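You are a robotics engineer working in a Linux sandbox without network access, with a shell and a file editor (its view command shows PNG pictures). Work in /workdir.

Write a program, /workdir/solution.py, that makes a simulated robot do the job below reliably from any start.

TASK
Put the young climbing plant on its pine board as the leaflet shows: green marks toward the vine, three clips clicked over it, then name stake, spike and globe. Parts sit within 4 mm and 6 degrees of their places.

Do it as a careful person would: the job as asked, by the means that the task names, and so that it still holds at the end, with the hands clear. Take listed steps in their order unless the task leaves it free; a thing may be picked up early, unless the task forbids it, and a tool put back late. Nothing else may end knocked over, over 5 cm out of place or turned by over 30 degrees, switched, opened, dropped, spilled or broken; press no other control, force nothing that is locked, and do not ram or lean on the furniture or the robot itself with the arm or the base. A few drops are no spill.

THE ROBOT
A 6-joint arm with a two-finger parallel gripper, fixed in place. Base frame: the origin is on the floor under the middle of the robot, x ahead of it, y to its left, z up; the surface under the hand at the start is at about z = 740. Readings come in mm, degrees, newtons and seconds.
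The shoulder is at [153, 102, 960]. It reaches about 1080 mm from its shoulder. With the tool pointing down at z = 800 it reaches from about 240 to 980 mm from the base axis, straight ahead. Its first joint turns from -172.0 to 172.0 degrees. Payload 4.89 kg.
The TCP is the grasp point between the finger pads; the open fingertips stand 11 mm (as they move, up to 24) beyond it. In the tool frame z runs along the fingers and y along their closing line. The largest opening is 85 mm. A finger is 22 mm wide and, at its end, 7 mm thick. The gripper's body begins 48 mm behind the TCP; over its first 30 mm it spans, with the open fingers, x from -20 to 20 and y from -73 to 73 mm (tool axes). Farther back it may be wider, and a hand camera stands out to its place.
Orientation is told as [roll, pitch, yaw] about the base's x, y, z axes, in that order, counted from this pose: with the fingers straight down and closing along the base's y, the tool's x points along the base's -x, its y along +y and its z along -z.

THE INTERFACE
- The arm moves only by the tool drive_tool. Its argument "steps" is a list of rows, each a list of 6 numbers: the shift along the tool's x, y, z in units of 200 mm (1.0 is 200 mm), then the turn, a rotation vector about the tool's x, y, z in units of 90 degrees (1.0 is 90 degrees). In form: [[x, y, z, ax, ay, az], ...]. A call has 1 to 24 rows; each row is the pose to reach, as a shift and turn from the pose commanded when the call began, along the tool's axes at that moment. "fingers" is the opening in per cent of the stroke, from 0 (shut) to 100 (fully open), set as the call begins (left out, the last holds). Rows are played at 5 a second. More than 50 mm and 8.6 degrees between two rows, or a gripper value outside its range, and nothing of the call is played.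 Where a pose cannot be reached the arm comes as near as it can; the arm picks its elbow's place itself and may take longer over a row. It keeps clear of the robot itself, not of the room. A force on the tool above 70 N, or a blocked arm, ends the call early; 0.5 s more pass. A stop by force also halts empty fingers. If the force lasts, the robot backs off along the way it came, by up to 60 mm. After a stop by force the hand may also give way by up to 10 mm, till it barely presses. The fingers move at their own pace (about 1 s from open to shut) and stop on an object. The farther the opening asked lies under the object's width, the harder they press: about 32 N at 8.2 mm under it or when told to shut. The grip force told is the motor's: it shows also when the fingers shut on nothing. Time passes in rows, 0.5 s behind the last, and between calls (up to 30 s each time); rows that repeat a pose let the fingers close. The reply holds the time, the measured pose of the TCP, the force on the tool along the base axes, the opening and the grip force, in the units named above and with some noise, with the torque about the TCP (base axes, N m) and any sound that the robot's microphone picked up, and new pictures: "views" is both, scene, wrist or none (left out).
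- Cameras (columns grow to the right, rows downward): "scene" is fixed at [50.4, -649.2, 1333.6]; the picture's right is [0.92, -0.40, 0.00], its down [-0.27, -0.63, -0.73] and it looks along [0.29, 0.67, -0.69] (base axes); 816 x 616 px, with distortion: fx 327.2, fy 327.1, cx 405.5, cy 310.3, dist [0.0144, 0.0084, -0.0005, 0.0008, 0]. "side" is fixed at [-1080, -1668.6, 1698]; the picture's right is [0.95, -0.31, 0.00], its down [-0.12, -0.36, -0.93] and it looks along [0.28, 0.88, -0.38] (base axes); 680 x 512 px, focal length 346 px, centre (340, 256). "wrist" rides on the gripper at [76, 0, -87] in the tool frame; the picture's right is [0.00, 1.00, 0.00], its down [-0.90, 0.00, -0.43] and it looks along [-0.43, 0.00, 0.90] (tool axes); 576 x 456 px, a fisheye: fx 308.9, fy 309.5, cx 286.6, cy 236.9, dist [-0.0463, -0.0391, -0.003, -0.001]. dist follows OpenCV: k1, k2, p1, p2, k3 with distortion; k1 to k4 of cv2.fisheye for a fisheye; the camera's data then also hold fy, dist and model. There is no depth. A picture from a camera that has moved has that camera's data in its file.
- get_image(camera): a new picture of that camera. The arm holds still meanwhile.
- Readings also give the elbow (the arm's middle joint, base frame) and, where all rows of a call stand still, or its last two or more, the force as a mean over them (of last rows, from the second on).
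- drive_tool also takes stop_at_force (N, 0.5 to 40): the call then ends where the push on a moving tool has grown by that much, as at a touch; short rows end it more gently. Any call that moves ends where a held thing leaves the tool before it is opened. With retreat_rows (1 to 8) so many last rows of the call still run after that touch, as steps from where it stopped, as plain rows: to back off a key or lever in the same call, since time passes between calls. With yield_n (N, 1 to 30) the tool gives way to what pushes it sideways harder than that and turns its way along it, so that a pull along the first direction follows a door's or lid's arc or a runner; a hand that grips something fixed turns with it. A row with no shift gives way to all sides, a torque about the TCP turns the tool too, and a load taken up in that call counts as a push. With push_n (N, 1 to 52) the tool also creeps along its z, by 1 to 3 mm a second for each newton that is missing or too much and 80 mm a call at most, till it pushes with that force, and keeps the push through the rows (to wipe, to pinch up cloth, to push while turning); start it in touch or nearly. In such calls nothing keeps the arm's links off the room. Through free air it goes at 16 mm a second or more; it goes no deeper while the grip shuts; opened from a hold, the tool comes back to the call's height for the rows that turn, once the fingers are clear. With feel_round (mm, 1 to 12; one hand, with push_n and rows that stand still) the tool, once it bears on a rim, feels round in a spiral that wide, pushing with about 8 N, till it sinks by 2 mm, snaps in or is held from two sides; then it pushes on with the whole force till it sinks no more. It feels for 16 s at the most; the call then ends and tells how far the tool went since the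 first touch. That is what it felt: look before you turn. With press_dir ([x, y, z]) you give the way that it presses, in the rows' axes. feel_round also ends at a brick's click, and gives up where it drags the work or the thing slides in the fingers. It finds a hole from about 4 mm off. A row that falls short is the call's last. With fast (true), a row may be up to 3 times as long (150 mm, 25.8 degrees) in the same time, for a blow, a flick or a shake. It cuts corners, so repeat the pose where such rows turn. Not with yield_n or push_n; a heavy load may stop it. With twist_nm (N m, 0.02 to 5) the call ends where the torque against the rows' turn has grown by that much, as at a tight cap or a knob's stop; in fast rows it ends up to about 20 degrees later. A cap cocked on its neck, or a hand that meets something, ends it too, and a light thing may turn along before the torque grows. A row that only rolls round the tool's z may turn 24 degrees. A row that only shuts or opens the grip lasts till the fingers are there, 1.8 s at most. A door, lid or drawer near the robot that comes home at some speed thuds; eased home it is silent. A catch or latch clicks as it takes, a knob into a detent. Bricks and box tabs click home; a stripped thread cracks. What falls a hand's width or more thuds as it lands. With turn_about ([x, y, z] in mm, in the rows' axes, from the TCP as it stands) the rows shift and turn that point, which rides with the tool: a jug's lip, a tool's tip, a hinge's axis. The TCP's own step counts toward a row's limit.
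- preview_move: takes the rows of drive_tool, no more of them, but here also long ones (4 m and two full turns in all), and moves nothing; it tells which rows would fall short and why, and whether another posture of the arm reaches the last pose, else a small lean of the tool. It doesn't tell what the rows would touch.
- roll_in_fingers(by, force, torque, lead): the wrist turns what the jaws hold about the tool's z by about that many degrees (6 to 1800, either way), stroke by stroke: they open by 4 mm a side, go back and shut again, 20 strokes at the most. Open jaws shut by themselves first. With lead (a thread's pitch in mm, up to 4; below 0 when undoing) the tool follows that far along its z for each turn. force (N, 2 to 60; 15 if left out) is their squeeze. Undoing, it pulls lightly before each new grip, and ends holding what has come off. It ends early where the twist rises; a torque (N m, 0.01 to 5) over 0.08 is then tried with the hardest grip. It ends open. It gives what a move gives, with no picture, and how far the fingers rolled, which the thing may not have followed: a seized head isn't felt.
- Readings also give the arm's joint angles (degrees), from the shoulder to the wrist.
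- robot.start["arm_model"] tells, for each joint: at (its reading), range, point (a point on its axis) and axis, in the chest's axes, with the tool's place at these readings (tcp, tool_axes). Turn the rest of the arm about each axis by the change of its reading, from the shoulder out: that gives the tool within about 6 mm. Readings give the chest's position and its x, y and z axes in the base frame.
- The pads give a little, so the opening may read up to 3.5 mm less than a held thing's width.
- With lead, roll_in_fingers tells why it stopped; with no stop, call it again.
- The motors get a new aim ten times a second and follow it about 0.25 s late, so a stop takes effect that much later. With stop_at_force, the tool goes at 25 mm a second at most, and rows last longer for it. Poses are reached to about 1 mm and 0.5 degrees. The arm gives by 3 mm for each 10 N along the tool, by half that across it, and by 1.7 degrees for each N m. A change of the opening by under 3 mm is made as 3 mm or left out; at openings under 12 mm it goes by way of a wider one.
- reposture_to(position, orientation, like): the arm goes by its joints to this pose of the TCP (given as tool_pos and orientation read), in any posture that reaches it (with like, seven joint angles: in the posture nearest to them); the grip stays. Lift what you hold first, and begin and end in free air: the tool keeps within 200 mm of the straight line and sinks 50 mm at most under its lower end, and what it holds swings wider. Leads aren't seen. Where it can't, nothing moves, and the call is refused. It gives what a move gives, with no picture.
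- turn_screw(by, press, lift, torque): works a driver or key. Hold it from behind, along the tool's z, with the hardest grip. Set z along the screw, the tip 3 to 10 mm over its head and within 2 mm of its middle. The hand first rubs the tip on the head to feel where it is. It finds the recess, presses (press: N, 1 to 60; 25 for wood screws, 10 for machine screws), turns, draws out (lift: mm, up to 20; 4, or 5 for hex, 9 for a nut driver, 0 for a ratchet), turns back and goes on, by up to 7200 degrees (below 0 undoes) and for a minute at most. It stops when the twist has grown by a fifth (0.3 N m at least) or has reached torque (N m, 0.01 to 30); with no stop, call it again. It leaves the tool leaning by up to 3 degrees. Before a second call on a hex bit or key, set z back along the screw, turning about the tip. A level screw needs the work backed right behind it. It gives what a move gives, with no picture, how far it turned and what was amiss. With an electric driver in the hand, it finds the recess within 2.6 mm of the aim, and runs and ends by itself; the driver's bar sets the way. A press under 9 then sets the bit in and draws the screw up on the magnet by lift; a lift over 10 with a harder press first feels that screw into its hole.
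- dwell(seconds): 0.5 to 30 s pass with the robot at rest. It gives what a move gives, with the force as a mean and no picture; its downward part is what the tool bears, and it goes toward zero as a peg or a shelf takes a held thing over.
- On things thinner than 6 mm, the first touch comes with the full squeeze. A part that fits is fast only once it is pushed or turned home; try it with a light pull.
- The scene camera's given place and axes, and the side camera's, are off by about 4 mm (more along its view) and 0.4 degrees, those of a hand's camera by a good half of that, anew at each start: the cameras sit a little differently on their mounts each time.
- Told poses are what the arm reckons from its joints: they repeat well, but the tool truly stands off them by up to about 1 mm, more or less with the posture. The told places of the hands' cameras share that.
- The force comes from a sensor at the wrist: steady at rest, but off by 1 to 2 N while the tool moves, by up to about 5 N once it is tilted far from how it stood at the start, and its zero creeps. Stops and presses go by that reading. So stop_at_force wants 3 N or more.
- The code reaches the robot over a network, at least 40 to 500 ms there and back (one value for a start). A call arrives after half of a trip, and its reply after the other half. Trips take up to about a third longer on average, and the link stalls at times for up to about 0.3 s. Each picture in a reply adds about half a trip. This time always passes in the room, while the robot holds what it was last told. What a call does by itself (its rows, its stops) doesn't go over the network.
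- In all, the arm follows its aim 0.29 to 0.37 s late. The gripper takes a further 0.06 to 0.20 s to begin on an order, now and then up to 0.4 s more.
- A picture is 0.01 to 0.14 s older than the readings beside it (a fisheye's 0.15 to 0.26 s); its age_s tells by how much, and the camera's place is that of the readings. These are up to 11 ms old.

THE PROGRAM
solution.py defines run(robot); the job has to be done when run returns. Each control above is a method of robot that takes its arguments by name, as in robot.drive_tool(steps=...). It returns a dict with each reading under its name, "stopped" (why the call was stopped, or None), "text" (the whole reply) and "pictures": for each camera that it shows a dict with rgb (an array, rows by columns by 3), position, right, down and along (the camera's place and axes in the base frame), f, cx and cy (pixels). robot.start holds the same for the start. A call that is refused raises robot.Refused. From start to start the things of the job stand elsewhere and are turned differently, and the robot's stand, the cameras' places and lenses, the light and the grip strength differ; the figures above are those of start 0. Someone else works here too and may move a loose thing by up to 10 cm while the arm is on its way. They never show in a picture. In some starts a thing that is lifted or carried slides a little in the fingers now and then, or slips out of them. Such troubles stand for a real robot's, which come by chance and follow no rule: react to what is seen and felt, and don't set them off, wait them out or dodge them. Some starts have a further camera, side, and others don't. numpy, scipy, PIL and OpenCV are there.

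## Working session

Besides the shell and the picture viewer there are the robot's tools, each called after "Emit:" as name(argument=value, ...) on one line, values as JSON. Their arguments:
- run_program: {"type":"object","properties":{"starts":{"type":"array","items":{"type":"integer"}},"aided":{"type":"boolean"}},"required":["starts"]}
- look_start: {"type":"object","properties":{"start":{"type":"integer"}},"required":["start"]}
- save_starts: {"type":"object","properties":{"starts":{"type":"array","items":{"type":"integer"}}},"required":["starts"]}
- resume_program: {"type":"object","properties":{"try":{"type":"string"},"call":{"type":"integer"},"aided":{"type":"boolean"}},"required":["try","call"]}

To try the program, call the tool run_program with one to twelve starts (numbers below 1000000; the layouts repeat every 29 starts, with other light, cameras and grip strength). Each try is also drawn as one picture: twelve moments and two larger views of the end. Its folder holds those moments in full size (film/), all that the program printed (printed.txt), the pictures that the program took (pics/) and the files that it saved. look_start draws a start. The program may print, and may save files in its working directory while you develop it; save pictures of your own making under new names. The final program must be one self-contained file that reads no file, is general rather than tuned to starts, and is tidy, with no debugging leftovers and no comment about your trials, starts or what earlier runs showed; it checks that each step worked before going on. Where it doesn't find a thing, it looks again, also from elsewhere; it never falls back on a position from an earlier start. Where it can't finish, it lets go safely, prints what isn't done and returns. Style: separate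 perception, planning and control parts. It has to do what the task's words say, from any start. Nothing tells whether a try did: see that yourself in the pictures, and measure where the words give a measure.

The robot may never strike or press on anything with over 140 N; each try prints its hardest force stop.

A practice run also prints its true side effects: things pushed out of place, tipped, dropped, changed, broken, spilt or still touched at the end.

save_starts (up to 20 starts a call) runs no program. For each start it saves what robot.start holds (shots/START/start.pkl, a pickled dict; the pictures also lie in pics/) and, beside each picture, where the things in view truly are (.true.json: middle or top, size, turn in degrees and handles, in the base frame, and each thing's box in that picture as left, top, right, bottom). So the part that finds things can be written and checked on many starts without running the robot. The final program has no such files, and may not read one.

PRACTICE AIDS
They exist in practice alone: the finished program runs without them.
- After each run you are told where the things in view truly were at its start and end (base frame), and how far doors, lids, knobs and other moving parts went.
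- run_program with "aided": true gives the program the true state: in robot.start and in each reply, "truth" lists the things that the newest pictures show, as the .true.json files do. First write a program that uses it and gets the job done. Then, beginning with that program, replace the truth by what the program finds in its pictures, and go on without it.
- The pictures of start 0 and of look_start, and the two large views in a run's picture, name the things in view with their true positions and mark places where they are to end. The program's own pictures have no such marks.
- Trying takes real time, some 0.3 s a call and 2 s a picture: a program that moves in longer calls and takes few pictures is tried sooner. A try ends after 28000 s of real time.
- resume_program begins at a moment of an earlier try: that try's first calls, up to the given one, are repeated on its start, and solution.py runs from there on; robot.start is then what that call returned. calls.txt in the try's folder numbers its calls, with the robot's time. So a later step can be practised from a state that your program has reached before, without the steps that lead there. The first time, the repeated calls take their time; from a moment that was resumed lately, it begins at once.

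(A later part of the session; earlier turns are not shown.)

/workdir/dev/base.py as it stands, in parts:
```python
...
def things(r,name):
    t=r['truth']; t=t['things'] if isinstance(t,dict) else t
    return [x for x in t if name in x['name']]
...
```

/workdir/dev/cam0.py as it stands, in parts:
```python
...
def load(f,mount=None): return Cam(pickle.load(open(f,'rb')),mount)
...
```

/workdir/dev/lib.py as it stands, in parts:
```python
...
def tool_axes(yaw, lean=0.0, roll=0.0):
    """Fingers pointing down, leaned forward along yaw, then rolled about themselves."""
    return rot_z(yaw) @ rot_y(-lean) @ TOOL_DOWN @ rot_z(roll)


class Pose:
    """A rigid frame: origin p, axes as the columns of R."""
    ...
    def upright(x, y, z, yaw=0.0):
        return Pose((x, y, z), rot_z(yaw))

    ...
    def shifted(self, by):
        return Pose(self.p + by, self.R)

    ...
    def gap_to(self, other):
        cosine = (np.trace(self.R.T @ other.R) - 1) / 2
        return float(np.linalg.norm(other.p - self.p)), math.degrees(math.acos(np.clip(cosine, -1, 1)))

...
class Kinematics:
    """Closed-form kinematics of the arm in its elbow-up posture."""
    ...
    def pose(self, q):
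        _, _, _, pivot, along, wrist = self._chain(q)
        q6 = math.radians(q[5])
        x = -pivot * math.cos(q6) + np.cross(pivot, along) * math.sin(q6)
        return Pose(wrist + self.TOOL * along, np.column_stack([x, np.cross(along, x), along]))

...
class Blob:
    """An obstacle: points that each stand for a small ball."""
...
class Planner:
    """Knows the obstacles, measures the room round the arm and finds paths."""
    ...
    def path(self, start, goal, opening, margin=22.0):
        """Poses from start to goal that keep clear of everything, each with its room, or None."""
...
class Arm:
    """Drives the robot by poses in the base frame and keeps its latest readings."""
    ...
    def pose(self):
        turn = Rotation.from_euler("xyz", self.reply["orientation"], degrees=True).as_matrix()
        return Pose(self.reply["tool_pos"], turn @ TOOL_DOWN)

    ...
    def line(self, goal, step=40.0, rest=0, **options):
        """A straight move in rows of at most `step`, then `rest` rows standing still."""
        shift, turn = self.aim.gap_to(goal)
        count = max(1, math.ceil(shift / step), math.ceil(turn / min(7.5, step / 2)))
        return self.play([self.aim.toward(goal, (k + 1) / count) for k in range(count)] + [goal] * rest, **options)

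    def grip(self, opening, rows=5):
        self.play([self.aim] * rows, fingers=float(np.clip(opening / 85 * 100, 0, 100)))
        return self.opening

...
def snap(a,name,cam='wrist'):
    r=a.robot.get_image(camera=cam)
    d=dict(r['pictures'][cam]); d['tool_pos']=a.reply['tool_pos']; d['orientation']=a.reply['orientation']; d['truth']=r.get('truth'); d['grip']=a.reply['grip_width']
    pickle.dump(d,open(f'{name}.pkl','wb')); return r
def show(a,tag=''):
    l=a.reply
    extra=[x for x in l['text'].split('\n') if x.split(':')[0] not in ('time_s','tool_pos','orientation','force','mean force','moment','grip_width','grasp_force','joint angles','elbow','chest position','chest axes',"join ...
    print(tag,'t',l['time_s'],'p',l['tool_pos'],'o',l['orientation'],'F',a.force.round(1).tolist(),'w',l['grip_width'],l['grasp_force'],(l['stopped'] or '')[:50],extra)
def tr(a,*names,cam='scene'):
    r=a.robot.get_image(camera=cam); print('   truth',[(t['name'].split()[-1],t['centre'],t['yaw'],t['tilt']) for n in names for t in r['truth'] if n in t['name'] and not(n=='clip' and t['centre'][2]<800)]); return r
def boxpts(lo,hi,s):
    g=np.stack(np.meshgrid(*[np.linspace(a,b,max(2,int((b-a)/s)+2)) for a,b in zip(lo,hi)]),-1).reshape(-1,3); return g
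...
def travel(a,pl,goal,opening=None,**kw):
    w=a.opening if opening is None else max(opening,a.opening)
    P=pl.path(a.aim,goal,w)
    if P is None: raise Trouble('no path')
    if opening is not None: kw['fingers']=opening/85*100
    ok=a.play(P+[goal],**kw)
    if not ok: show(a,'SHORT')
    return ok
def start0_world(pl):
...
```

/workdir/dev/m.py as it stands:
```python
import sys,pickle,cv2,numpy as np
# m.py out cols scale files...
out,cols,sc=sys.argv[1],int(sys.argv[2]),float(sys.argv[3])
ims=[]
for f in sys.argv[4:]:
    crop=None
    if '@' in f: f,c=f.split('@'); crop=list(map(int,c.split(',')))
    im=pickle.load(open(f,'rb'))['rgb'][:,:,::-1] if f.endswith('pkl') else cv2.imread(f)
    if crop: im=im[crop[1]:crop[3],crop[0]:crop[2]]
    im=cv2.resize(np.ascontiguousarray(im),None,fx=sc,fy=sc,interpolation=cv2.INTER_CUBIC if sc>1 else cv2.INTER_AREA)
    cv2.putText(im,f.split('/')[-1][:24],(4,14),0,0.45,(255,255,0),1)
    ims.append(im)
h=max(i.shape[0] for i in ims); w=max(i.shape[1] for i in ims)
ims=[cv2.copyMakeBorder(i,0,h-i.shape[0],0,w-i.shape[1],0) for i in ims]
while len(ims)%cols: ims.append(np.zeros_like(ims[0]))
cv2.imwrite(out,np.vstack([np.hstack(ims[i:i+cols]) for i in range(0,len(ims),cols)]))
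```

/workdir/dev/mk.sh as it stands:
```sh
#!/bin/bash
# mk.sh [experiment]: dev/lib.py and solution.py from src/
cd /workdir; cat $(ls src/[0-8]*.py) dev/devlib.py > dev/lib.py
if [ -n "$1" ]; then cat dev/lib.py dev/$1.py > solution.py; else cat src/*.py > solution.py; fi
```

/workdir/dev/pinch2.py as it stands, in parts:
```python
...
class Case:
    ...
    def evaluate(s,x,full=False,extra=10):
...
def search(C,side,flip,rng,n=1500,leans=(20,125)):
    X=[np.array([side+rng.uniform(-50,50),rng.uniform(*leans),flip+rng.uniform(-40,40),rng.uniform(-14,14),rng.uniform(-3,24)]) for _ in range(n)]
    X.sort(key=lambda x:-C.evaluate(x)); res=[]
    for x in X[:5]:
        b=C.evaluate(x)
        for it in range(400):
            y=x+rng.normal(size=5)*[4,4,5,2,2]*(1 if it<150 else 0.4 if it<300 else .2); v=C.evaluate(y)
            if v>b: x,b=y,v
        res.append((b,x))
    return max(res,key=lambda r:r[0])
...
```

```bash
cd /workdir; cat runs/012_start0/printed.txt | tail -22; cat runs/014_start0/printed.txt | head -30; cat > dev/pp.py <<'EOF'
import sys; sys.path.insert(0,'dev')
from pinch2 import *
k=int(sys.argv[1]); x=list(map(float,sys.argv[2].split(','))); C=Case(k)
r=C.evaluate(x,True); P=r.pop('P'); print(r); print('offset from tab end',(P.p-C.end).round(1).tolist())
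EOF
python3 dev/pp.py 0 127.2,59.1,0,12.6,-2.2
```

```text
 t 69.2 p [564.9, -279.5, 944.6] o [0.2, -44.9, -1.1] F [-0.5, -3.6, -2.3] w 12.0 32.2  ['mean force: [-0.49, -3.64, -2.17]']
 t 70.6 p [566.3, -279.0, 944.6] o [0.2, -44.9, -1.1] F [-0.6, -3.6, -1.9] w 12.0 31.5  ['mean force: [-0.55, -3.7, -1.92]']
 t 72.0 p [567.1, -279.4, 944.4] o [0.2, -44.9, -1.1] F [-0.6, -3.7, -2.2] w 12.0 31.8  ['mean force: [-0.5, -3.61, -2.16]']
 t 73.4 p [568.1, -279.7, 944.7] o [0.2, -44.9, -1.1] F [-0.6, -3.6, -2.1] w 12.0 31.8  ['mean force: [-0.59, -3.59, -2.12]']
 t 74.8 p [568.5, -279.5, 944.8] o [0.1, -44.8, -1.2] F [-2.8, -3.7, -1.9] w 12.0 32.0  ['mean force: [-2.88, -3.74, -1.83]']
 t 76.2 p [569.9, -279.4, 945.2] o [0.2, -44.8, -1.1] F [-3.7, -3.5, -2.0] w 12.0 32.0  ['mean force: [-3.71, -3.57, -1.9]']
 t 77.6 p [569.9, -279.4, 945.1] o [0.2, -44.8, -1.1] F [-3.6, -3.6, -2.1] w 12.0 31.8  ['mean force: [-3.66, -3.64, -2.02]']
 t 79.0 p [571.6, -279.4, 945.1] o [0.2, -44.8, -1.2] F [-3.8, -3.4, -1.6] w 12.0 32.5  ['mean force: [-3.69, -3.51, -1.76]']
 t 80.3 p [572.5, -279.8, 944.8] o [0.1, -44.8, -1.1] F [-4.1, -3.3, 0.0] w 12.0 31.5  ['mean force: [-4.05, -3.3, -0.06]']
   truth [('green vine c', [603.0, -280.0, 924.0], -91.0, 90), ('notched pine', [618.0, -280.0, 979.0], -92.0, 89), ('filled nurse', [585.0, -280.0, 812.0], -92.0, 0)]
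 t 84.0 p [572.4, -279.7, 944.9] o [0.2, -44.9, -1.1] F [-0.6, -3.4, -1.7] w 26.0 0.1  ['mean force: [-0.79, -3.5, -1.77]']
   truth [('green vine c', [603.0, -280.0, 924.0], -92.0, 89), ('notched pine', [618.0, -281.0, 979.0], -91.0, 89), ('filled nurse', [585.0, -280.0, 811.0], -91.0, 0)]
 t 92.1 p [602.0, -292.4, 934.5] o [0.0, -49.9, 88.8] F [-0.7, -2.6, -3.0] w 70.4 0.0  ['mean force: [-0.73, -2.43, -3.26]']
 t 94.3 p [602.0, -292.5, 934.5] o [0.0, -49.9, 88.8] F [-0.8, -2.5, -3.0] w 46.5 0.1  ['mean force: [-0.82, -2.5, -3.08]']
 t 95.9 p [602.0, -292.5, 934.5] o [0.0, -49.9, 88.8] F [-0.9, -2.3, -3.0] w 43.2 0.1  ['mean force: [-0.83, -2.53, -3.08]']
 t 97.5 p [602.0, -292.5, 934.5] o [0.0, -49.9, 88.8] F [-0.8, -2.5, -3.2] w 42.3 5.1  ['mean force: [-0.86, -2.59, -3.03]']
 t 99.3 p [602.0, -292.5, 934.5] o [0.0, -49.9, 88.8] F [-0.7, -2.7, -2.9] w 42.3 17.0  ['mean force: [-0.88, -2.58, -2.94]']
 t 100.9 p [602.0, -292.5, 934.5] o [0.0, -49.9, 88.8] F [-0.7, -2.7, -2.9] w 42.3 25.2  ['mean force: [-0.89, -2.62, -2.89]']
 t 102.5 p [602.0, -292.5, 934.5] o [0.0, -49.9, 88.8] F [-0.9, -2.4, -3.1] w 42.3 31.4  ['mean force: [-0.85, -2.58, -2.86]']
 t 104.1 p [602.0, -292.5, 934.5] o [0.0, -49.9, 88.8] F [-0.9, -2.6, -2.9] w 42.3 31.9  ['mean force: [-0.86, -2.57, -2.81]']
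   truth [('green vine c', [603.0, -280.0, 924.0], -92.0, 89), ('notched pine', [618.0, -281.0, 979.0], -91.0, 89), ('filled nurse', [585.0, -280.0, 811.0], -91.0, 0)]
   truth [('green vine c', [602.0, -280.0, 924.0], -92.0, 89), ('notched pine', [618.0, -281.0, 979.0], -91.0, 89), ('filled nurse', [585.0, -280.0, 811.0], -91.0, 0)]
 t 108.4 p [600.6, -346.2, 979.3] o [0.0, -49.9, 88.8] F [-0.4, -1.9, -2.6] w 65.1 0.0  ['taken']
[ 602.3487049  -289.1676903   943.29606837] [-0.01190251 -0.68189449 -0.7313537 ] [ 0.01276388  0.73124231 -0.68199836]
 t 116.2 p [602.9, -289.1, 943.6] o [0.2, -47.1, 88.9] F [-0.8, -2.5, -2.4] w 69.9 0.1  ['mean force: [-0.69, -2.33, -2.69]']
cmd 50 t 119.1 p [602.8, -289.1, 943.7] o [0.2, -47.1, 88.9] F [-0.9, -2.5, -2.5] w 49.9 0.1  ['mean force: [-0.85, -2.42, -2.48]']
cmd 46.5 t 121.3 p [602.8, -289.1, 943.7] o [0.2, -47.1, 88.9] F [-0.8, -2.5, -2.3] w 47.1 0.1  ['mean force: [-0.83, -2.41, -2.49]']
cmd 43.3 t 123.5 p [602.8, -289.1, 943.7] o [0.2, -47.1, 88.9] F [-0.8, -2.5, -2.6] w 43.2 0.2  ['mean force: [-0.86, -2.43, -2.51]']
cmd 40.1 t 125.7 p [602.6, -289.2, 943.8] o [0.4, -47.1, 88.7] F [-2.1, -2.3, -2.2] w 41.6 3.8  ['mean force: [-1.86, -2.43, -2.32]']
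cmd 46 t 128.1 p [602.6, -289.2, 943.5] o [0.4, -47.1, 88.7] F [-0.6, -2.1, -2.4] w 46.5 0.1  ['mean force: [-0.8, -2.26, -2.22]']
cmd 39.2 t 130.4 p [602.1, -289.2, 943.7] o [0.6, -47.0, 88.5] F [-2.2, -2.3, -1.8] w 41.2 5.9  ['mean force: [-1.78, -2.27, -1.93]']
cmd 46 t 132.8 p [602.1, -289.2, 943.8] o [0.6, -47.0, 88.5] F [-0.8, -2.2, -2.3] w 46.0 0.0  ['mean force: [-0.82, -2.19, -2.19]']
cmd 38.3 t 135.2 p [601.9, -289.2, 943.9] o [0.8, -47.0, 88.4] F [-1.5, -2.2, -1.8] w 41.2 8.6  ['mean force: [-1.51, -2.11, -1.91]']
cmd 46 t 137.7 p [601.9, -289.2, 943.9] o [0.1, -46.8, 88.9] F [-0.7, -2.3, -2.3] w 45.5 0.1  ['mean force: [-0.81, -2.21, -2.43]']
cmd 37.4 t 140.3 p [601.6, -289.2, 944.1] o [0.4, -46.8, 88.7] F [-2.6, -2.2, -1.6] w 40.7 8.9  ['mean force: [-2.2, -2.09, -1.8]']
cmd 46 t 142.6 p [602.6, -289.7, 943.1] o [0.4, -46.8, 88.7] F [-1.0, -1.9, -2.3] w 45.5 0.1  ['mean force: [-1.09, -1.91, -2.21]']
cmd 36 t 145.4 p [602.1, -289.6, 943.3] o [0.5, -47.1, 88.5] F [-1.3, -2.5, -3.0] w 40.0 9.6  ['mean force: [-1.45, -2.31, -2.54]', 'heard: snap']
cmd 46 t 147.8 p [602.1, -289.6, 943.3] o [0.5, -47.1, 88.5] F [-0.6, -2.0, -2.7] w 45.5 0.0  ['mean force: [-0.77, -1.91, -2.59]']
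cmd 34 t 154.8 p [602.1, -289.5, 943.7] o [0.6, -47.1, 88.5] F [-0.9, -1.9, -2.5] w 40.0 15.5  ['mean force: [-0.88, -1.84, -2.51]']
cmd 0 t 161.8 p [602.1, -289.5, 943.7] o [0.6, -47.1, 88.4] F [-1.2, -1.9, -2.4] w 40.0 30.5  ['mean force: [-1.0, -1.88, -2.46]']
   truth [('green vine c', [603.0, -280.0, 924.0], -91.0, 90), ('notched pine', [616.0, -280.0, 979.0], -91.0, 90), ('filled nurse', [585.0, -280.0, 811.0], -91.0, 0)]
   truth [('green vine c', [602.0, -280.0, 924.0], -91.0, 90), ('notched pine', [615.0, -280.0, 979.0], -91.0, 90), ('filled nurse', [585.0, -280.0, 811.0], -91.0, 0)]
 t 175.2 p [572.2, -279.7, 944.2] o [0.1, -44.9, -0.9] F [-0.8, -3.7, -1.6] w 12.0 31.9  ['mean force: [-0.77, -3.69, -1.73]']
 t 176.7 p [571.0, -280.1, 944.5] o [0.2, -45.0, -1.0] F [0.3, -3.3, -1.7] w 12.0 31.9  ['mean force: [0.08, -3.34, -1.68]']
 t 178.1 p [570.6, -279.9, 944.4] o [0.1, -45.2, -1.0] F [1.6, -3.7, -1.6] w 12.0 31.8  ['mean force: [1.53, -3.72, -1.67]']
 t 179.5 p [570.3, -280.2, 944.1] o [0.2, -45.3, -1.0] F [2.4, -3.4, -1.6] w 12.0 31.9  ['mean force: [2.39, -3.33, -1.66]']
 t 180.9 p [568.7, -279.8, 944.4] o [0.2, -45.3, -1.0] F [2.5, -3.2, -1.9] w 12.0 32.0  ['mean force: [2.31, -3.39, -1.82]']
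   truth [('green vine c', [599.0, -280.0, 924.0], -91.0, 91), ('notched pine', [611.0, -280.0, 979.0], -91.0, 91), ('filled nurse', [583.0, -280.0, 811.0], -91.0, 0)]
 t 182.6 p [568.1, -280.2, 944.1] o [0.2, -45.3, -1.0] F [2.4, -3.5, -1.9] w 12.0 31.7  ['mean force: [2.48, -3.55, -1.83]']
 t 183.9 p [566.4, -280.3, 944.1] o [0.2, -45.3, -1.0] F [2.2, -3.4, -1.8] w 12.0 31.1  ['mean force: [2.37, -3.6, -1.72]']
 t 185.3 p [566.4, -279.8, 944.6] o [0.1, -45.1, -0.9] F [1.9, -3.9, -2.1] w 12.0 32.3  ['mean force: [1.96, -4.04, -2.11]']
 t 186.7 p [564.5, -280.0, 944.4] o [0.1, -45.2, -1.0] F [2.1, -3.8, -1.7] w 12.0 31.9  ['mean force: [2.07, -3.66, -1.86]']
{'plant': np.float64(-6.9), 'back': np.float64(-7.1), 'hard': np.float64(6.5), 'w': np.float64(45.6), 'ang': 27, 'fr': 11, 'at': [11.9, 9.4], 'a': [-6.0, 5.9], 'b': [15.0, 10.0]}
offset from tab end [23.8, 0.4, 23.1]
```

```bash
cd /workdir; cat > dev/e12.py <<'EOF'
def settle(a,goal,n=2):
    for _ in range(n):
        err=goal.p-a.pose.p; rot=goal.R@a.pose.R.T
        if np.linalg.norm(err)<0.6 and a.pose.gap_to(goal)[1]<0.4: break
        a.line(Pose(a.aim.p+err,rot@a.aim.R),step=5,rest=1)
def run(robot):
    a=Arm(robot); pl=Planner(Kinematics(robot.start)); start0_world(pl); show(a)
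    del pl.things['board']; del pl.things['plant']
    pl.things['board']=Blob(boxpts((590,-290,870),(620,-270,1175),12),10)
    a.line(a.aim.shifted((-40,0,10)))
    E=Pose.upright(582,-279.7,924,-1)
    G=E@Pose((23.8,0.4,23.1),tool_axes(127.2,59.1,0)); w=45.6
    travel(a,pl,G.shifted(-G.R[:,2]*80),w+10); a.line(G,step=10,rest=2); settle(a,G); show(a); snap(a,'q0'); tr(a,'clip','pine','nursery')
    for c in (w-3,w-6,w-9,0):
        a.grip(c,6); show(a,f'cmd {c}')
        if a.sounds: break
    snap(a,'q1'); tr(a,'clip','pine','nursery')
    a.grip(w+10); a.line(G.shifted(-G.R[:,2]*80),step=15); tr(a,'clip','pine','nursery')
EOF
dev/mk.sh e12
```

```text
(no output)
```

Emit:
resume_program(try="runs/012_start0", call=82, aided=true)

```text
start 0: the program crashed; ended at 110 s after 1 calls; force stops 0; side effects: none; picture: runs/018_start0/film.png
truly, at the start (base frame, mm): filled nursery pot middle [581.0, -280.0, 811.0], turned -91.0 degrees; notched pine board middle [431.0, -66.0, 767.0], turned -1.0 degrees; young climbing plant middle [580.0, -30.0, 918.0], turned -91.0 degrees; white name stake middle [435.0, -627.0, 797.0], turned -91.0 degrees; clay watering spike middle [668.0, -480.0, 788.0], turned 149.0 degrees; blue watering globe middle [529.0, -553.0, 797.0], turned -31.0 degrees; green vine clip middle [478.0, -397.0, 756.0], turned -158.0 degrees; green vine clip middle [482.0, -483.0, 756.0], turned -44.0 degrees; green vine clip middle [366.0, -449.0, 754.0], turned -92.0 degrees; staking kit board middle [536.0, -279.0, 761.0], turned -91.0 degrees; staking leaflet middle [905.0, -414.0, 873.0], turned -104.0 degrees
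truly, at the end (base frame, mm): filled nursery pot middle [585.0, -280.0, 811.0], turned -91.0 degrees; notched pine board middle [618.0, -281.0, 979.0], turned -91.0 degrees; young climbing plant middle [580.0, -30.0, 918.0], turned -91.0 degrees; white name stake middle [435.0, -627.0, 797.0], turned -91.0 degrees; clay watering spike middle [668.0, -480.0, 788.0], turned 149.0 degrees; blue watering globe middle [529.0, -553.0, 797.0], turned -31.0 degrees; green vine clip middle [478.0, -397.0, 756.0], turned -158.0 degrees; green vine clip middle [602.0, -280.0, 924.0], turned -92.0 degrees; green vine clip middle [366.0, -449.0, 754.0], turned -92.0 degrees; staking kit board middle [536.0, -279.0, 761.0], turned -91.0 degrees; staking leaflet middle [905.0, -414.0, 873.0], turned -104.0 degrees
 t 108.4 p [600.6, -346.2, 979.3] o [0.0, -49.9, 88.8] F [-0.4, -1.9, -2.6] w 65.1 0.0  ['taken']
Traceback (most recent call last):
  File "solution.py", line 603, in run
    travel(a,pl,G.shifted(-G.R[:,2]*80),w+10); a.line(G,step=10,rest=2); settle(a,G); show(a); snap(a,'q0'); tr(a,'clip','pine','nursery')
    ~~~~~~^^^^^^^^^^^^^^^^^^^^^^^^^^^^^^^^^^^
  File "solution.py", line 573, in travel
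    if P is None: raise Trouble('no path')
                  ^^^^^^^^^^^^^^^^^^^^^^^^
<run_path>.Trouble: no path
```

```bash
cd /workdir; sed -i 's/a.line(a.aim.shifted((-40,0,10)))/a.line(a.aim.shifted(-40*a.aim.R[:,2]))/; s/travel(a,pl,G.shifted(-G.R\[:,2\]\*80),w+10);/a.line(G.shifted(-G.R[:,2]*90),fingers=(w+10)\/.85);/' dev/e12.py; dev/mk.sh e12
```

```text
(no output)
```

Emit:
resume_program(try="runs/012_start0", call=82, aided=true)

```text
start 0: the program ran to its end; ended at 126 s after 13 calls; force stops 0; side effects: none; picture: runs/019_start0/film.png
truly, at the start (base frame, mm): filled nursery pot middle [581.0, -280.0, 811.0], turned -91.0 degrees; notched pine board middle [431.0, -66.0, 767.0], turned -1.0 degrees; young climbing plant middle [580.0, -30.0, 918.0], turned -91.0 degrees; white name stake middle [435.0, -627.0, 797.0], turned -91.0 degrees; clay watering spike middle [668.0, -480.0, 788.0], turned 149.0 degrees; blue watering globe middle [529.0, -553.0, 797.0], turned -31.0 degrees; green vine clip middle [478.0, -397.0, 756.0], turned -158.0 degrees; green vine clip middle [482.0, -483.0, 756.0], turned -44.0 degrees; green vine clip middle [366.0, -449.0, 754.0], turned -92.0 degrees; staking kit board middle [536.0, -279.0, 761.0], turned -91.0 degrees; staking leaflet middle [905.0, -414.0, 873.0], turned -104.0 degrees
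truly, at the end (base frame, mm): filled nursery pot middle [585.0, -280.0, 811.0], turned -91.0 degrees; notched pine board middle [615.0, -281.0, 979.0], turned -91.0 degrees; young climbing plant middle [580.0, -30.0, 918.0], turned -91.0 degrees; white name stake middle [435.0, -627.0, 797.0], turned -91.0 degrees; clay watering spike middle [668.0, -480.0, 788.0], turned 149.0 degrees; blue watering globe middle [529.0, -553.0, 797.0], turned -31.0 degrees; green vine clip middle [478.0, -397.0, 756.0], turned -158.0 degrees; green vine clip middle [602.0, -280.0, 924.0], turned -91.0 degrees; green vine clip middle [366.0, -449.0, 754.0], turned -92.0 degrees; staking kit board middle [536.0, -279.0, 761.0], turned -91.0 degrees; staking leaflet middle [905.0, -414.0, 873.0], turned -104.0 degrees
 t 108.4 p [600.6, -346.2, 979.3] o [0.0, -49.9, 88.8] F [-0.4, -1.9, -2.6] w 65.1 0.0  ['taken']
 t 116.1 p [605.9, -279.3, 946.7] o [-0.5, -59.0, 126.6] F [-1.5, 0.9, -3.2] w 55.9 0.0  []
   truth [('clip', [602.0, -280.0, 924.0], -92.0, 89), ('board', [618.0, -281.0, 979.0], -91.0, 89), ('pot', [585.0, -280.0, 811.0], -91.0, 0)]
cmd 42.6 t 118.9 p [605.6, -279.5, 946.9] o [-0.1, -59.1, 126.3] F [-2.8, 0.2, -2.0] w 45.3 4.8  []
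cmd 39.6 t 121.1 p [604.9, -279.5, 946.9] o [-0.2, -58.9, 126.4] F [-3.1, 0.2, -2.8] w 43.9 9.7  ['heard: snap']
   truth [('clip', [603.0, -280.0, 924.0], -94.0, 89), ('board', [616.0, -281.0, 979.0], -92.0, 90), ('pot', [585.0, -280.0, 811.0], -91.0, 0)]
   truth [('clip', [602.0, -280.0, 924.0], -91.0, 90), ('board', [615.0, -281.0, 979.0], -91.0, 90), ('pot', [585.0, -280.0, 811.0], -91.0, 0)]
```

```bash
cd /workdir
export OMP_NUM_THREADS=1 OPENBLAS_NUM_THREADS=1; sed -i 's/side+rng.uniform(-50,50)/side+rng.uniform(-60,60)/; s/for x in X\[:5\]/for x in X[:8]/; s/n=1500/n=4000/' dev/pinch2.py; python3 dev/pinch2.py 0,1,2 33,30,14,16 > /tmp/p18.txt & python3 dev/pinch2.py 0,1,2 42,32,16,24 > /tmp/p30.txt; wait; cat /tmp/p18.txt; echo; cat /tmp/p30.txt
```

```text
clip 1 from right cam down 3.1 [140.2, 67.1, -0.1, 12.8, -3.2] {plant: (3.1), back: (5.6), hard: (5.6), w: (42.6), ang: 28, fr: 24, at: [11.9, 11.1], a: [-6.0, 5.5], b: [15.0, 12.0]}
clip 1 from right cam up 1.1 [130.1, 77.3, 211.2, -16.2, 7.5] {plant: (1.8), back: (2.4), hard: (1.4), w: (48.5), ang: 33, fr: 11, at: [12.7, -11.8], a: [-0.8, 7.0], b: [15.0, -15.0]}
clip 1 from left cam down 5.9 [-124.5, 61.4, -0.5, 15.3, 2.7] {plant: (5.9), back: (4.9), hard: (5.9), w: (45.1), ang: 26, fr: 10, at: [-12.2, 10.4], a: [4.5, 7.0], b: [-15.0, 11.0]}
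clip 1 from left cam up 3.5 [-117.0, 64.4, 151.5, -16.5, 11.5] {plant: (5.2), back: (2.5), hard: (3.5), w: (49.3), ang: 33, fr: 5, at: [-12.0, -12.7], a: [-0.4, 7.0], b: [-14.0, -16.0]}
clip 2 from right cam down 6.9 [141.8, 61.4, 6.5, 12.6, -2.0] {plant: (10.0), back: (13.4), hard: (6.9), w: (42.5), ang: 27, fr: 24, at: [11.9, 9.4], a: [-6.0, 5.9], b: [15.0, 10.0]}
clip 2 from right cam up 7.0 [141.0, 65.8, 186.0, -14.1, -0.1] {plant: (7.7), back: (9.9), hard: (7.0), w: (42.6), ang: 27, fr: 24, at: [11.9, 9.5], a: [-6.0, 6.6], b: [15.0, 10.0]}
clip 2 from left cam down 7.2 [-116.5, 88.5, 22.4, -10.5, -1.6] {plant: (13.2), back: (11.2), hard: (13.8), w: (52.4), ang: 38, fr: 6, at: [-11.9, 14.4], a: [6.0, -6.6], b: [-15.0, 18.0]}
clip 2 from left cam up 10.3 [-110.8, 107.8, 187.0, -15.4, 5.5] {plant: (10.3), back: (10.3), hard: (14.0), w: (47.6), ang: 32, fr: 13, at: [-11.9, 15.9], a: [6.0, 3.7], b: [-15.0, 18.0]}
clip 3 from right cam down 10.7 [108.7, 103.9, -8.7, 7.6, -3.0] {plant: (10.7), back: (11.2), hard: (14.0), w: (46.0), ang: 31, fr: 19, at: [4.3, 14.8], a: [-5.8, -4.2], b: [6.0, 18.0]}
clip 3 from right cam up 10.6 [107.7, 102.5, 172.7, -4.4, -3.2] {plant: (10.6), back: (11.1), hard: (14.2), w: (45.6), ang: 30, fr: 19, at: [4.3, 11.9], a: [-5.8, -6.1], b: [6.0, 15.0]}
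clip 3 from left cam down 12.2 [-105.4, 66.8, 1.2, 6.4, -4.7] {plant: (12.2), back: (13.6), hard: (12.8), w: (45.5), ang: 30, fr: 19, at: [-10.3, 14.9], a: [5.8, 2.6], b: [-13.0, 17.0]}
clip 3 from left cam up 12.3 [-106.0, 66.9, 181.2, -6.7, -4.3] {plant: (12.3), back: (13.5), hard: (12.7), w: (45.7), ang: 30, fr: 18, at: [-11.1, 14.0], a: [5.8, 2.2], b: [-14.0, 16.0]}

clip 1 from right cam down 3.7 [138.2, 67.7, 29.0, 7.0, -3.1] {plant: (3.7), back: (5.9), hard: (3.9), w: (52.5), ang: 39, fr: 9, at: [11.9, -15.2], a: [-6.0, 7.0], b: [15.0, -19.0]}
clip 1 from right cam up 3.7 [143.1, 62.2, 205.8, -1.6, -2.8] {plant: (3.7), back: (5.9), hard: (3.8), w: (51.6), ang: 39, fr: 14, at: [11.9, -15.3], a: [-6.0, 6.6], b: [15.0, -19.0]}
clip 1 from left cam down 6.8 [-135.2, 46.0, -38.7, -8.3, -3.8] {plant: (6.8), back: (5.9), hard: (6.9), w: (51.6), ang: 40, fr: 16, at: [3.4, -22.1], a: [5.6, 7.0], b: [3.0, -27.0]}
clip 1 from left cam up 6.5 [-130.3, 50.2, 143.8, 2.8, -2.1] {plant: (6.6), back: (6.1), hard: (6.5), w: (52.8), ang: 40, fr: 13, at: [-0.0, -22.1], a: [5.6, 7.0], b: [-1.0, -27.0]}
clip 2 from right cam down 8.4 [125.3, 59.7, 23.9, 8.0, 0.2] {plant: (8.8), back: (8.3), hard: (8.4), w: (52.0), ang: 38, fr: 9, at: [12.0, -14.4], a: [-5.8, 6.8], b: [15.0, -18.0]}
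clip 2 from right cam up 8.3 [123.0, 61.5, 205.0, -9.8, 1.2] {plant: (8.6), back: (7.3), hard: (8.3), w: (52.0), ang: 38, fr: 8, at: [12.0, -14.4], a: [-5.8, 6.8], b: [15.0, -18.0]}
clip 2 from left cam down 14.5 [-120.5, 97.3, 16.1, 1.9, -2.1] {plant: (14.6), back: (13.9), hard: (14.5), w: (53.3), ang: 42, fr: 18, at: [-11.9, 19.5], a: [6.0, -6.6], b: [-15.0, 24.0]}
clip 2 from left cam up 14.8 [-122.0, 104.2, 193.6, -10.9, -1.6] {plant: (14.8), back: (13.9), hard: (15.2), w: (52.1), ang: 41, fr: 19, at: [-11.9, 23.7], a: [6.0, -1.5], b: [-15.0, 28.0]}
clip 3 from right cam down 16.3 [115.3, 93.8, -18.0, -2.9, -2.2] {plant: (16.5), back: (15.3), hard: (16.7), w: (53.0), ang: 41, fr: 14, at: [12.0, 17.8], a: [-5.8, -6.8], b: [15.0, 22.0]}
clip 3 from right cam up 16.3 [115.7, 92.0, 158.8, 4.0, -2.3] {plant: (16.3), back: (15.7), hard: (16.3), w: (54.4), ang: 42, fr: 13, at: [12.0, 19.5], a: [-5.8, -6.8], b: [15.0, 24.0]}
clip 3 from left cam down 12.3 [-61.0, 71.7, 20.7, 0.3, 2.1] {plant: (12.5), back: (16.8), hard: (12.3), w: (52.5), ang: 41, fr: 18, at: [12.9, 22.2], a: [0.4, -6.1], b: [15.0, 27.0]}
clip 3 from left cam up 12.3 [-105.5, 66.0, 181.0, -5.7, -5.0] {plant: (12.4), back: (13.3), hard: (12.3), w: (45.2), ang: 28, fr: 18, at: [-9.4, 15.0], a: [5.7, 3.3], b: [-12.0, 17.0]}
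```

```bash
cd /workdir
python3 dev/m.py v/a.png 4 0.8 $(for i in 0 1 2 3 4 5 6 7 8 9 10 11; do echo shots/$i/pics/000_wrist.png; done); python3 dev/m.py v/b.png 4 0.8 $(for i in 12 13 14 15 16 17 18 19 20 21 22 23; do echo shots/$i/pics/000_wrist.png; done); ls runs/003_start0 runs/004_start0; cat dev/cam0.py dev/cal1.py
```

```text
runs/003_start0:
board1.pkl
board2.pkl
board3.pkl
calls.txt
clip.pkl
clip2.pkl
film
film.png
globe.pkl
leaf0.pkl
leaf1.pkl
leaf2.pkl
leaf3.pkl
leaf4.pkl
leaf5.pkl
leaf6.pkl
leaf_all.pkl
pics
plant1.pkl
plant2.pkl
pot.pkl
printed.txt
solution.py
spike.pkl
stake.pkl

runs/004_start0:
calls.txt
clip0.pkl
clip1.pkl
film
film.png
globe.pkl
globe1.pkl
grip0.pkl
grip10.pkl
grip20.pkl
grip40.pkl
grip60.pkl
grip85.pkl
pics
plant0.pkl
plant1.pkl
plant2.pkl
plant3.pkl
plant4.pkl
pot0.pkl
pot1.pkl
pot2.pkl
pot3.pkl
pot4.pkl
pot5.pkl
pot6.pkl
pot7.pkl
pot8.pkl
printed.txt
solution.py
spike.pkl
stake.pkl
stake1.pkl
import numpy as np, cv2, pickle
from scipy.spatial.transform import Rotation as Rot
class Cam:
    def __init__(s,d,mount=None):
        s.d=d; s.rgb=d['rgb']; s.p=np.array(d['position'],float); R=np.array([d['right'],d['down'],d['along']],float).T
        u,_,vt=np.linalg.svd(R); s.R=u@vt
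        if mount is not None:
            s.p=s.p+s.R@mount[:3]; s.R=s.R@Rot.from_rotvec(np.radians(mount[3:])).as_matrix()
        s.f=np.array([d['f'],d.get('fy',d['f'])]); s.c=np.array([d['cx'],d['cy']]); s.k=np.array(d.get('dist',[0]*5),float); s.fish=d.get('model')=='fisheye'
    def proj(s,P):
        P=np.asarray(P,float); q=(P-s.p)@s.R
        if s.fish:
            r=np.hypot(q[...,0],q[...,1])+1e-9; t=np.arctan2(r,q[...,2]); t2=t*t; k=s.k
            td=t*(1+t2*(k[0]+t2*(k[1]+t2*(k[2]+t2*k[3]))))
            return q[...,:2]*(td/r)[...,None]*s.f+s.c
        x=q[...,0]/q[...,2]; y=q[...,1]/q[...,2]; r2=x*x+y*y; k=s.k; g=1+r2*(k[0]+r2*(k[1]+r2*k[4]))
        return np.stack([x*g+2*k[2]*x*y+k[3]*(r2+2*x*x),y*g+k[2]*(r2+2*y*y)+2*k[3]*x*y],-1)*s.f+s.c
    def ray(s,uv):
        m=(np.asarray(uv,float)-s.c)/s.f; td=np.linalg.norm(m,axis=-1)+1e-9; t=td.copy(); k=s.k
        for _ in range(12):
            t2=t*t; t=td/(1+t2*(k[0]+t2*(k[1]+t2*(k[2]+t2*k[3]))))
        q=np.concatenate([m*(np.sin(t)/td)[...,None],np.cos(t)[...,None]],-1)
        return q@s.R.T
    def hit(s,uv,z):
        r=s.ray(uv); return s.p+r*((z-s.p[2])/r[...,2])[...,None]
    def ortho(s,o,ex,ey,half,res):
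        a=np.arange(-half[0],half[0]+1e-6,res); b=np.arange(-half[1],half[1]+1e-6,res)
        P=np.array(o,float)+a[None,:,None]*np.array(ex,float)+b[:,None,None]*np.array(ey,float)
        uv=s.proj(P).astype(np.float32)
        return cv2.remap(s.rgb,uv[...,0],uv[...,1],cv2.INTER_CUBIC)
def load(f,mount=None): return Cam(pickle.load(open(f,'rb')),mount)
def grid(im,half,res,step=10):
    im=np.ascontiguousarray(im[:,:,::-1]).copy(); ov=im.copy()
    for a in range(-int(half[0]//step)*step,int(half[0])+1,step):
        x=int(round((a+half[0])/res)); cv2.line(ov,(x,0),(x,im.shape[0]),(255,255,0),1); cv2.putText(im,str(a),(x+2,12),0,0.38,(0,255,255),1); cv2.putText(ov,str(a),(x+2,12),0,0.38,(0,255,255),1)
    for b in range(-int(half[1]//step)*step,int(half[1])+1,step):
        y=int(round((b+half[1])/res)); cv2.line(ov,(0,y),(im.shape[1],y),(255,255,0),1); cv2.putText(im,str(b),(2,y-2),0,0.38,(0,255,255),1); cv2.putText(ov,str(b),(2,y-2),0,0.38,(0,255,255),1)
    return cv2.addWeighted(im,0.7,ov,0.3,0)
import sys; sys.path.insert(0,'dev')
from cam0 import *
from scipy.optimize import least_squares
D=sys.argv[1]
cams=[load(f'{D}/pot{k}.pkl') for k in range(9)]
o=np.array([581,-280,861.]); res=0.4; H=(80,80)
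ort=[cv2.cvtColor(c.ortho(o,[1,0,0],[0,1,0],H,res),cv2.COLOR_RGB2GRAY) for c in cams]
m=np.zeros_like(ort[0]); cv2.circle(m,(200,200),int(64/res),255,-1)
pts=cv2.goodFeaturesToTrack(ort[0],150,0.05,10,mask=m)
def w(p): return o+np.c_[p*res-80,np.zeros(len(p))]
obs=[]
for i,c in enumerate(cams):
    q,st,err=cv2.calcOpticalFlowPyrLK(ort[0],ort[i],pts,None,winSize=(21,21),maxLevel=3)
    b,st2,_=cv2.calcOpticalFlowPyrLK(ort[i],ort[0],q,None,winSize=(21,21),maxLevel=3)
    ok=(st[:,0]>0)&(np.linalg.norm(b-pts,axis=2)[:,0]<0.7)
    print(i,ok.sum(),np.median(q-pts,axis=0)*res)
    obs.append((ok,c.proj(w(q[:,0]))))
def solve(mount):
    cs=[Cam(c.d,mount) for c in cams]
    A=np.zeros((len(pts),3,3)); b=np.zeros((len(pts),3))
    for c,(ok,uv) in zip(cs,obs):
        r=c.ray(uv); M=(np.eye(3)-r[:,:,None]*r[:,None,:])*ok[:,None,None]; A+=M; b+=M@c.p
    X=np.linalg.solve(A+1e-9*np.eye(3),b[...,None])[...,0]
    good=sum(ok.astype(int) for ok,_ in obs)>=7
    return X[good],[ (c.proj(X)-uv)[ok&good] for c,(ok,uv) in zip(cs,obs)]
f=lambda m: np.r_[np.concatenate(solve(m)[1]).ravel(), m[:3]/2.5*1,m[3:]/0.25*1]
r=least_squares(f,np.zeros(6),loss='soft_l1',f_scale=0.5,diff_step=None,x_scale=1)
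print(r.x); X,e=solve(r.x); print('z',np.percentile(X[:,2],[5,25,50,75,95]))
for k in e: print(k.mean(0).round(2),k.std(0).round(2))
np.save('dev/mount0.npy',r.x)
cs=[Cam(c.d,r.x) for c in cams]
from scipy.spatial.transform import Rotation as Rot
f=np.array([np.cos(np.radians(-1)),np.sin(np.radians(-1)),0]); l=np.cross([0,0,1],f)
for z in (857,859):
  im=np.hstack([grid(cs[i].ortho([581,-280,z],-l,-f,(80,80),0.2),(80,80),0.2) for i in (0,6)])
  cv2.imwrite(f'v/p{z}.png',im)
```

View /workdir/v/a.png

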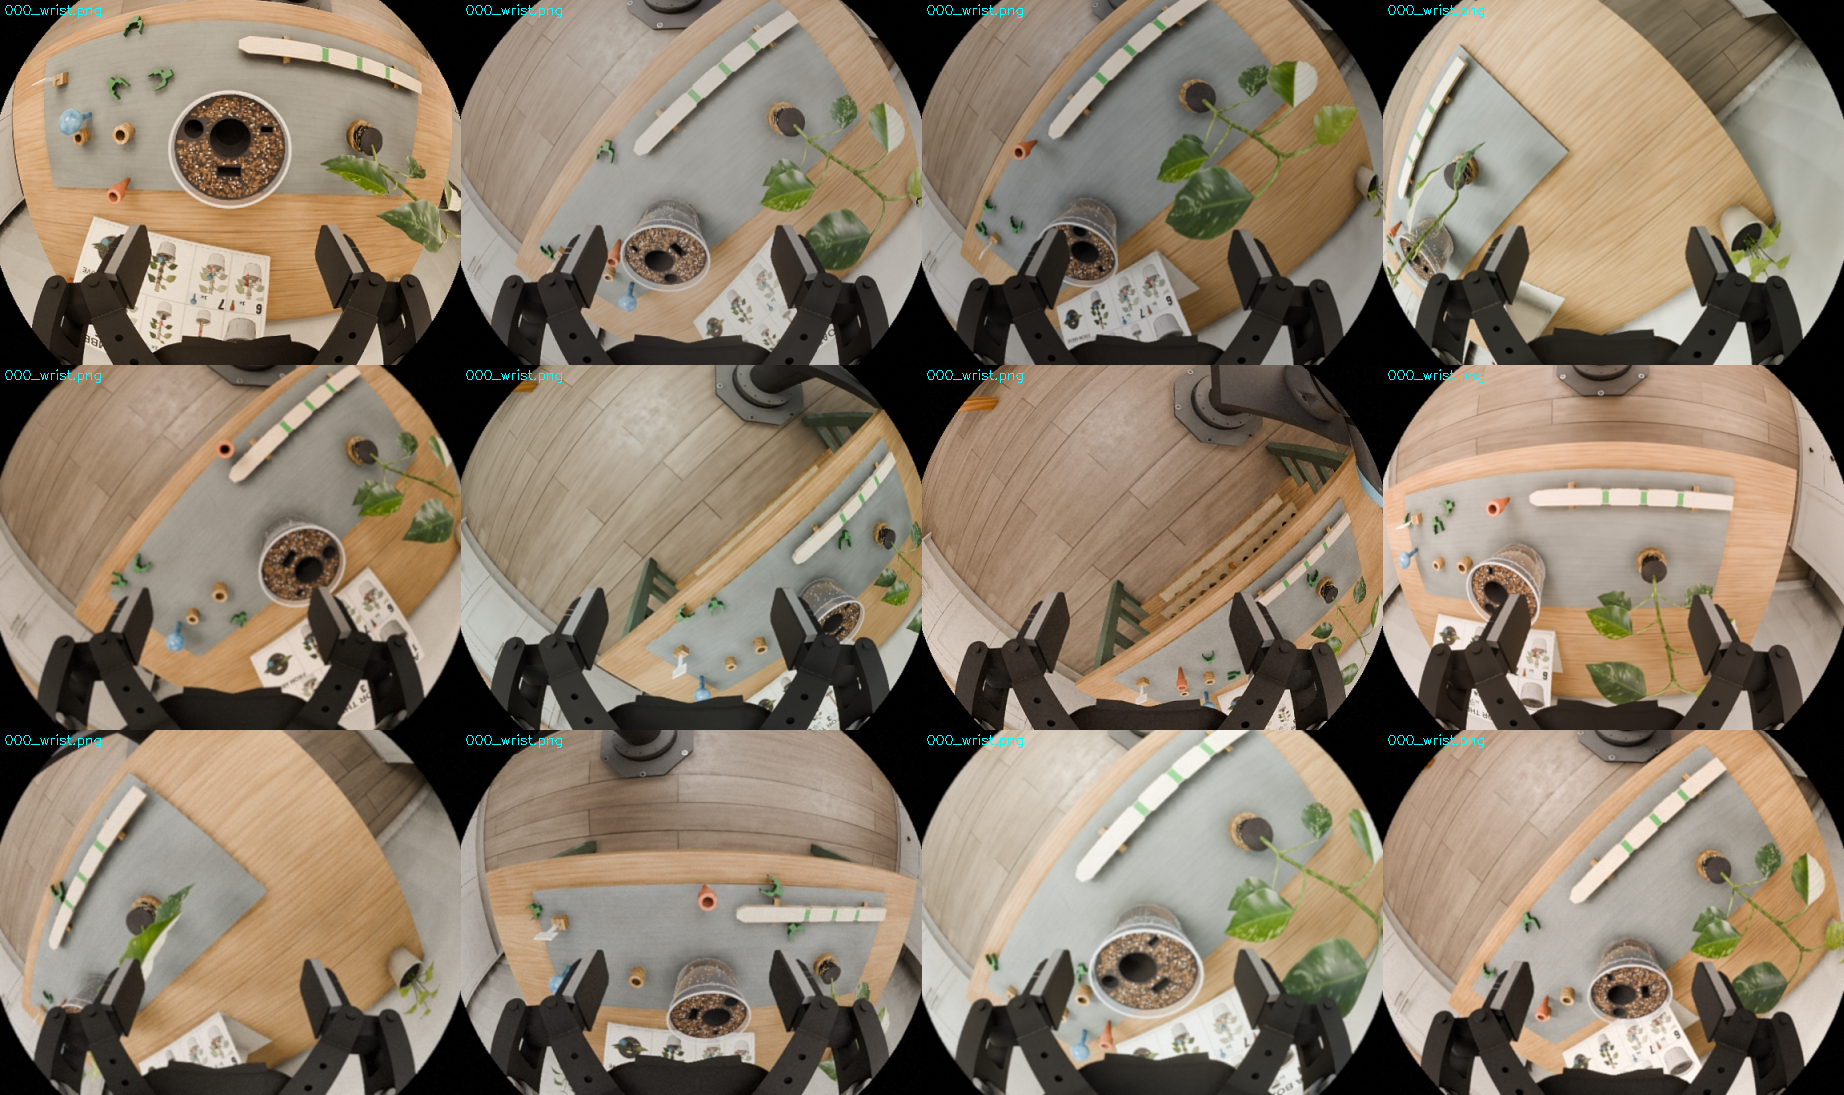

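View /workdir/v/b.png

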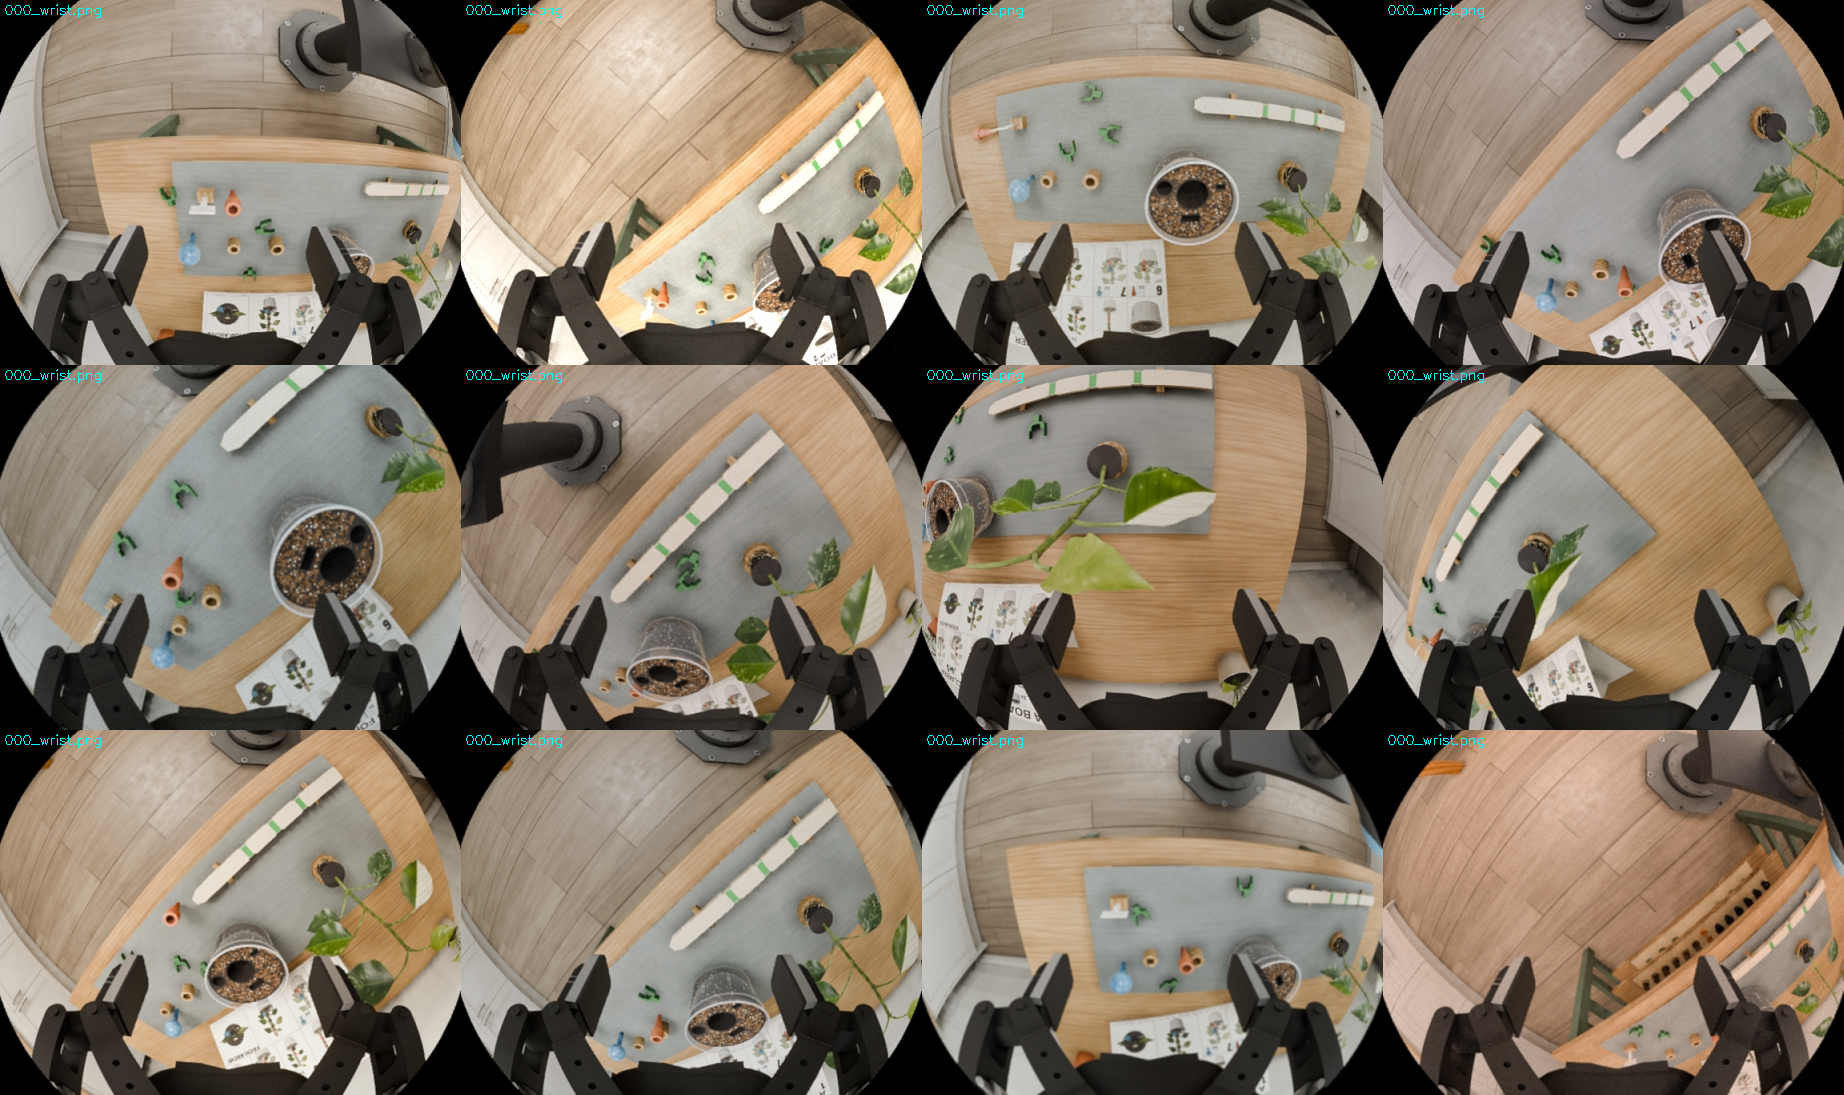

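```bash
cd /workdir; R=runs/004_start0; python3 dev/m.py v/a.png 3 1.1 $R/clip0.pkl $R/clip1.pkl $R/globe.pkl $R/globe1.pkl $R/spike.pkl $R/stake.pkl $R/stake1.pkl $R/plant0.pkl $R/pot0.pkl; python3 -c "
import pickle
s=pickle.load(open('shots/0/start.pkl','rb')); print(s['arm_model']); print({k:v for k,v in s['pictures']['wrist'].items() if k!='rgb'})"
```

```text
{'at': [-42.45, 9.52, 0.0, 87.94, 97.45, 90.0, -42.46], 'range': [[-170.0, 170.0], [-95.0, 112.0], [0.0, 0.0], [2.0, 164.0], [-66.0, 273.0], [-170.0, 170.0], [-175.0, 175.0]], 'point': [[60.0, 0.0, 0.0], [153.2, 101.8, 0.0], [153.2, 101.8, 0.0], [116.6, -42.3, 419.1], [403.4, -304.7, 368.2], [489.1, -211.0, 368.2], [562.9, -278.4, 268.2]], 'axis': [[0.0, 0.0, 1.0], [0.675, 0.7378, 0.0], [0.0, 0.0, 0.0], [0.675, 0.7378, 0.0], [-0.675, -0.7378, 0.0], [-0.7378, 0.675, 0.0003], [-0.0002, 0.0002, -1.0]], 'slides': [False, False, False, False, False, False, False], 'tcp': [562.8, -278.4, 126.1], 'tool_axes': [[-1.0, -0.0002, 0.0002], [-0.0002, 1.0, 0.0002], [-0.0002, 0.0002, -1.0]]}
{'position': array([ 487. , -277.8, 1172.6]), 'right': array([-8.e-04,  1.e+00, -9.e-04]), 'down': array([0.9028, 0.0011, 0.4302]), 'along': array([ 4.302e-01, -5.000e-04, -9.028e-01]), 'f': 308.9, 'cx': 286.6, 'cy': 236.9, 'fy': 309.5, 'dist': array([-0.0463, -0.0391, -0.003 , -0.001 ]), 'model': 'fisheye', 'age_s': 0.21}
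```

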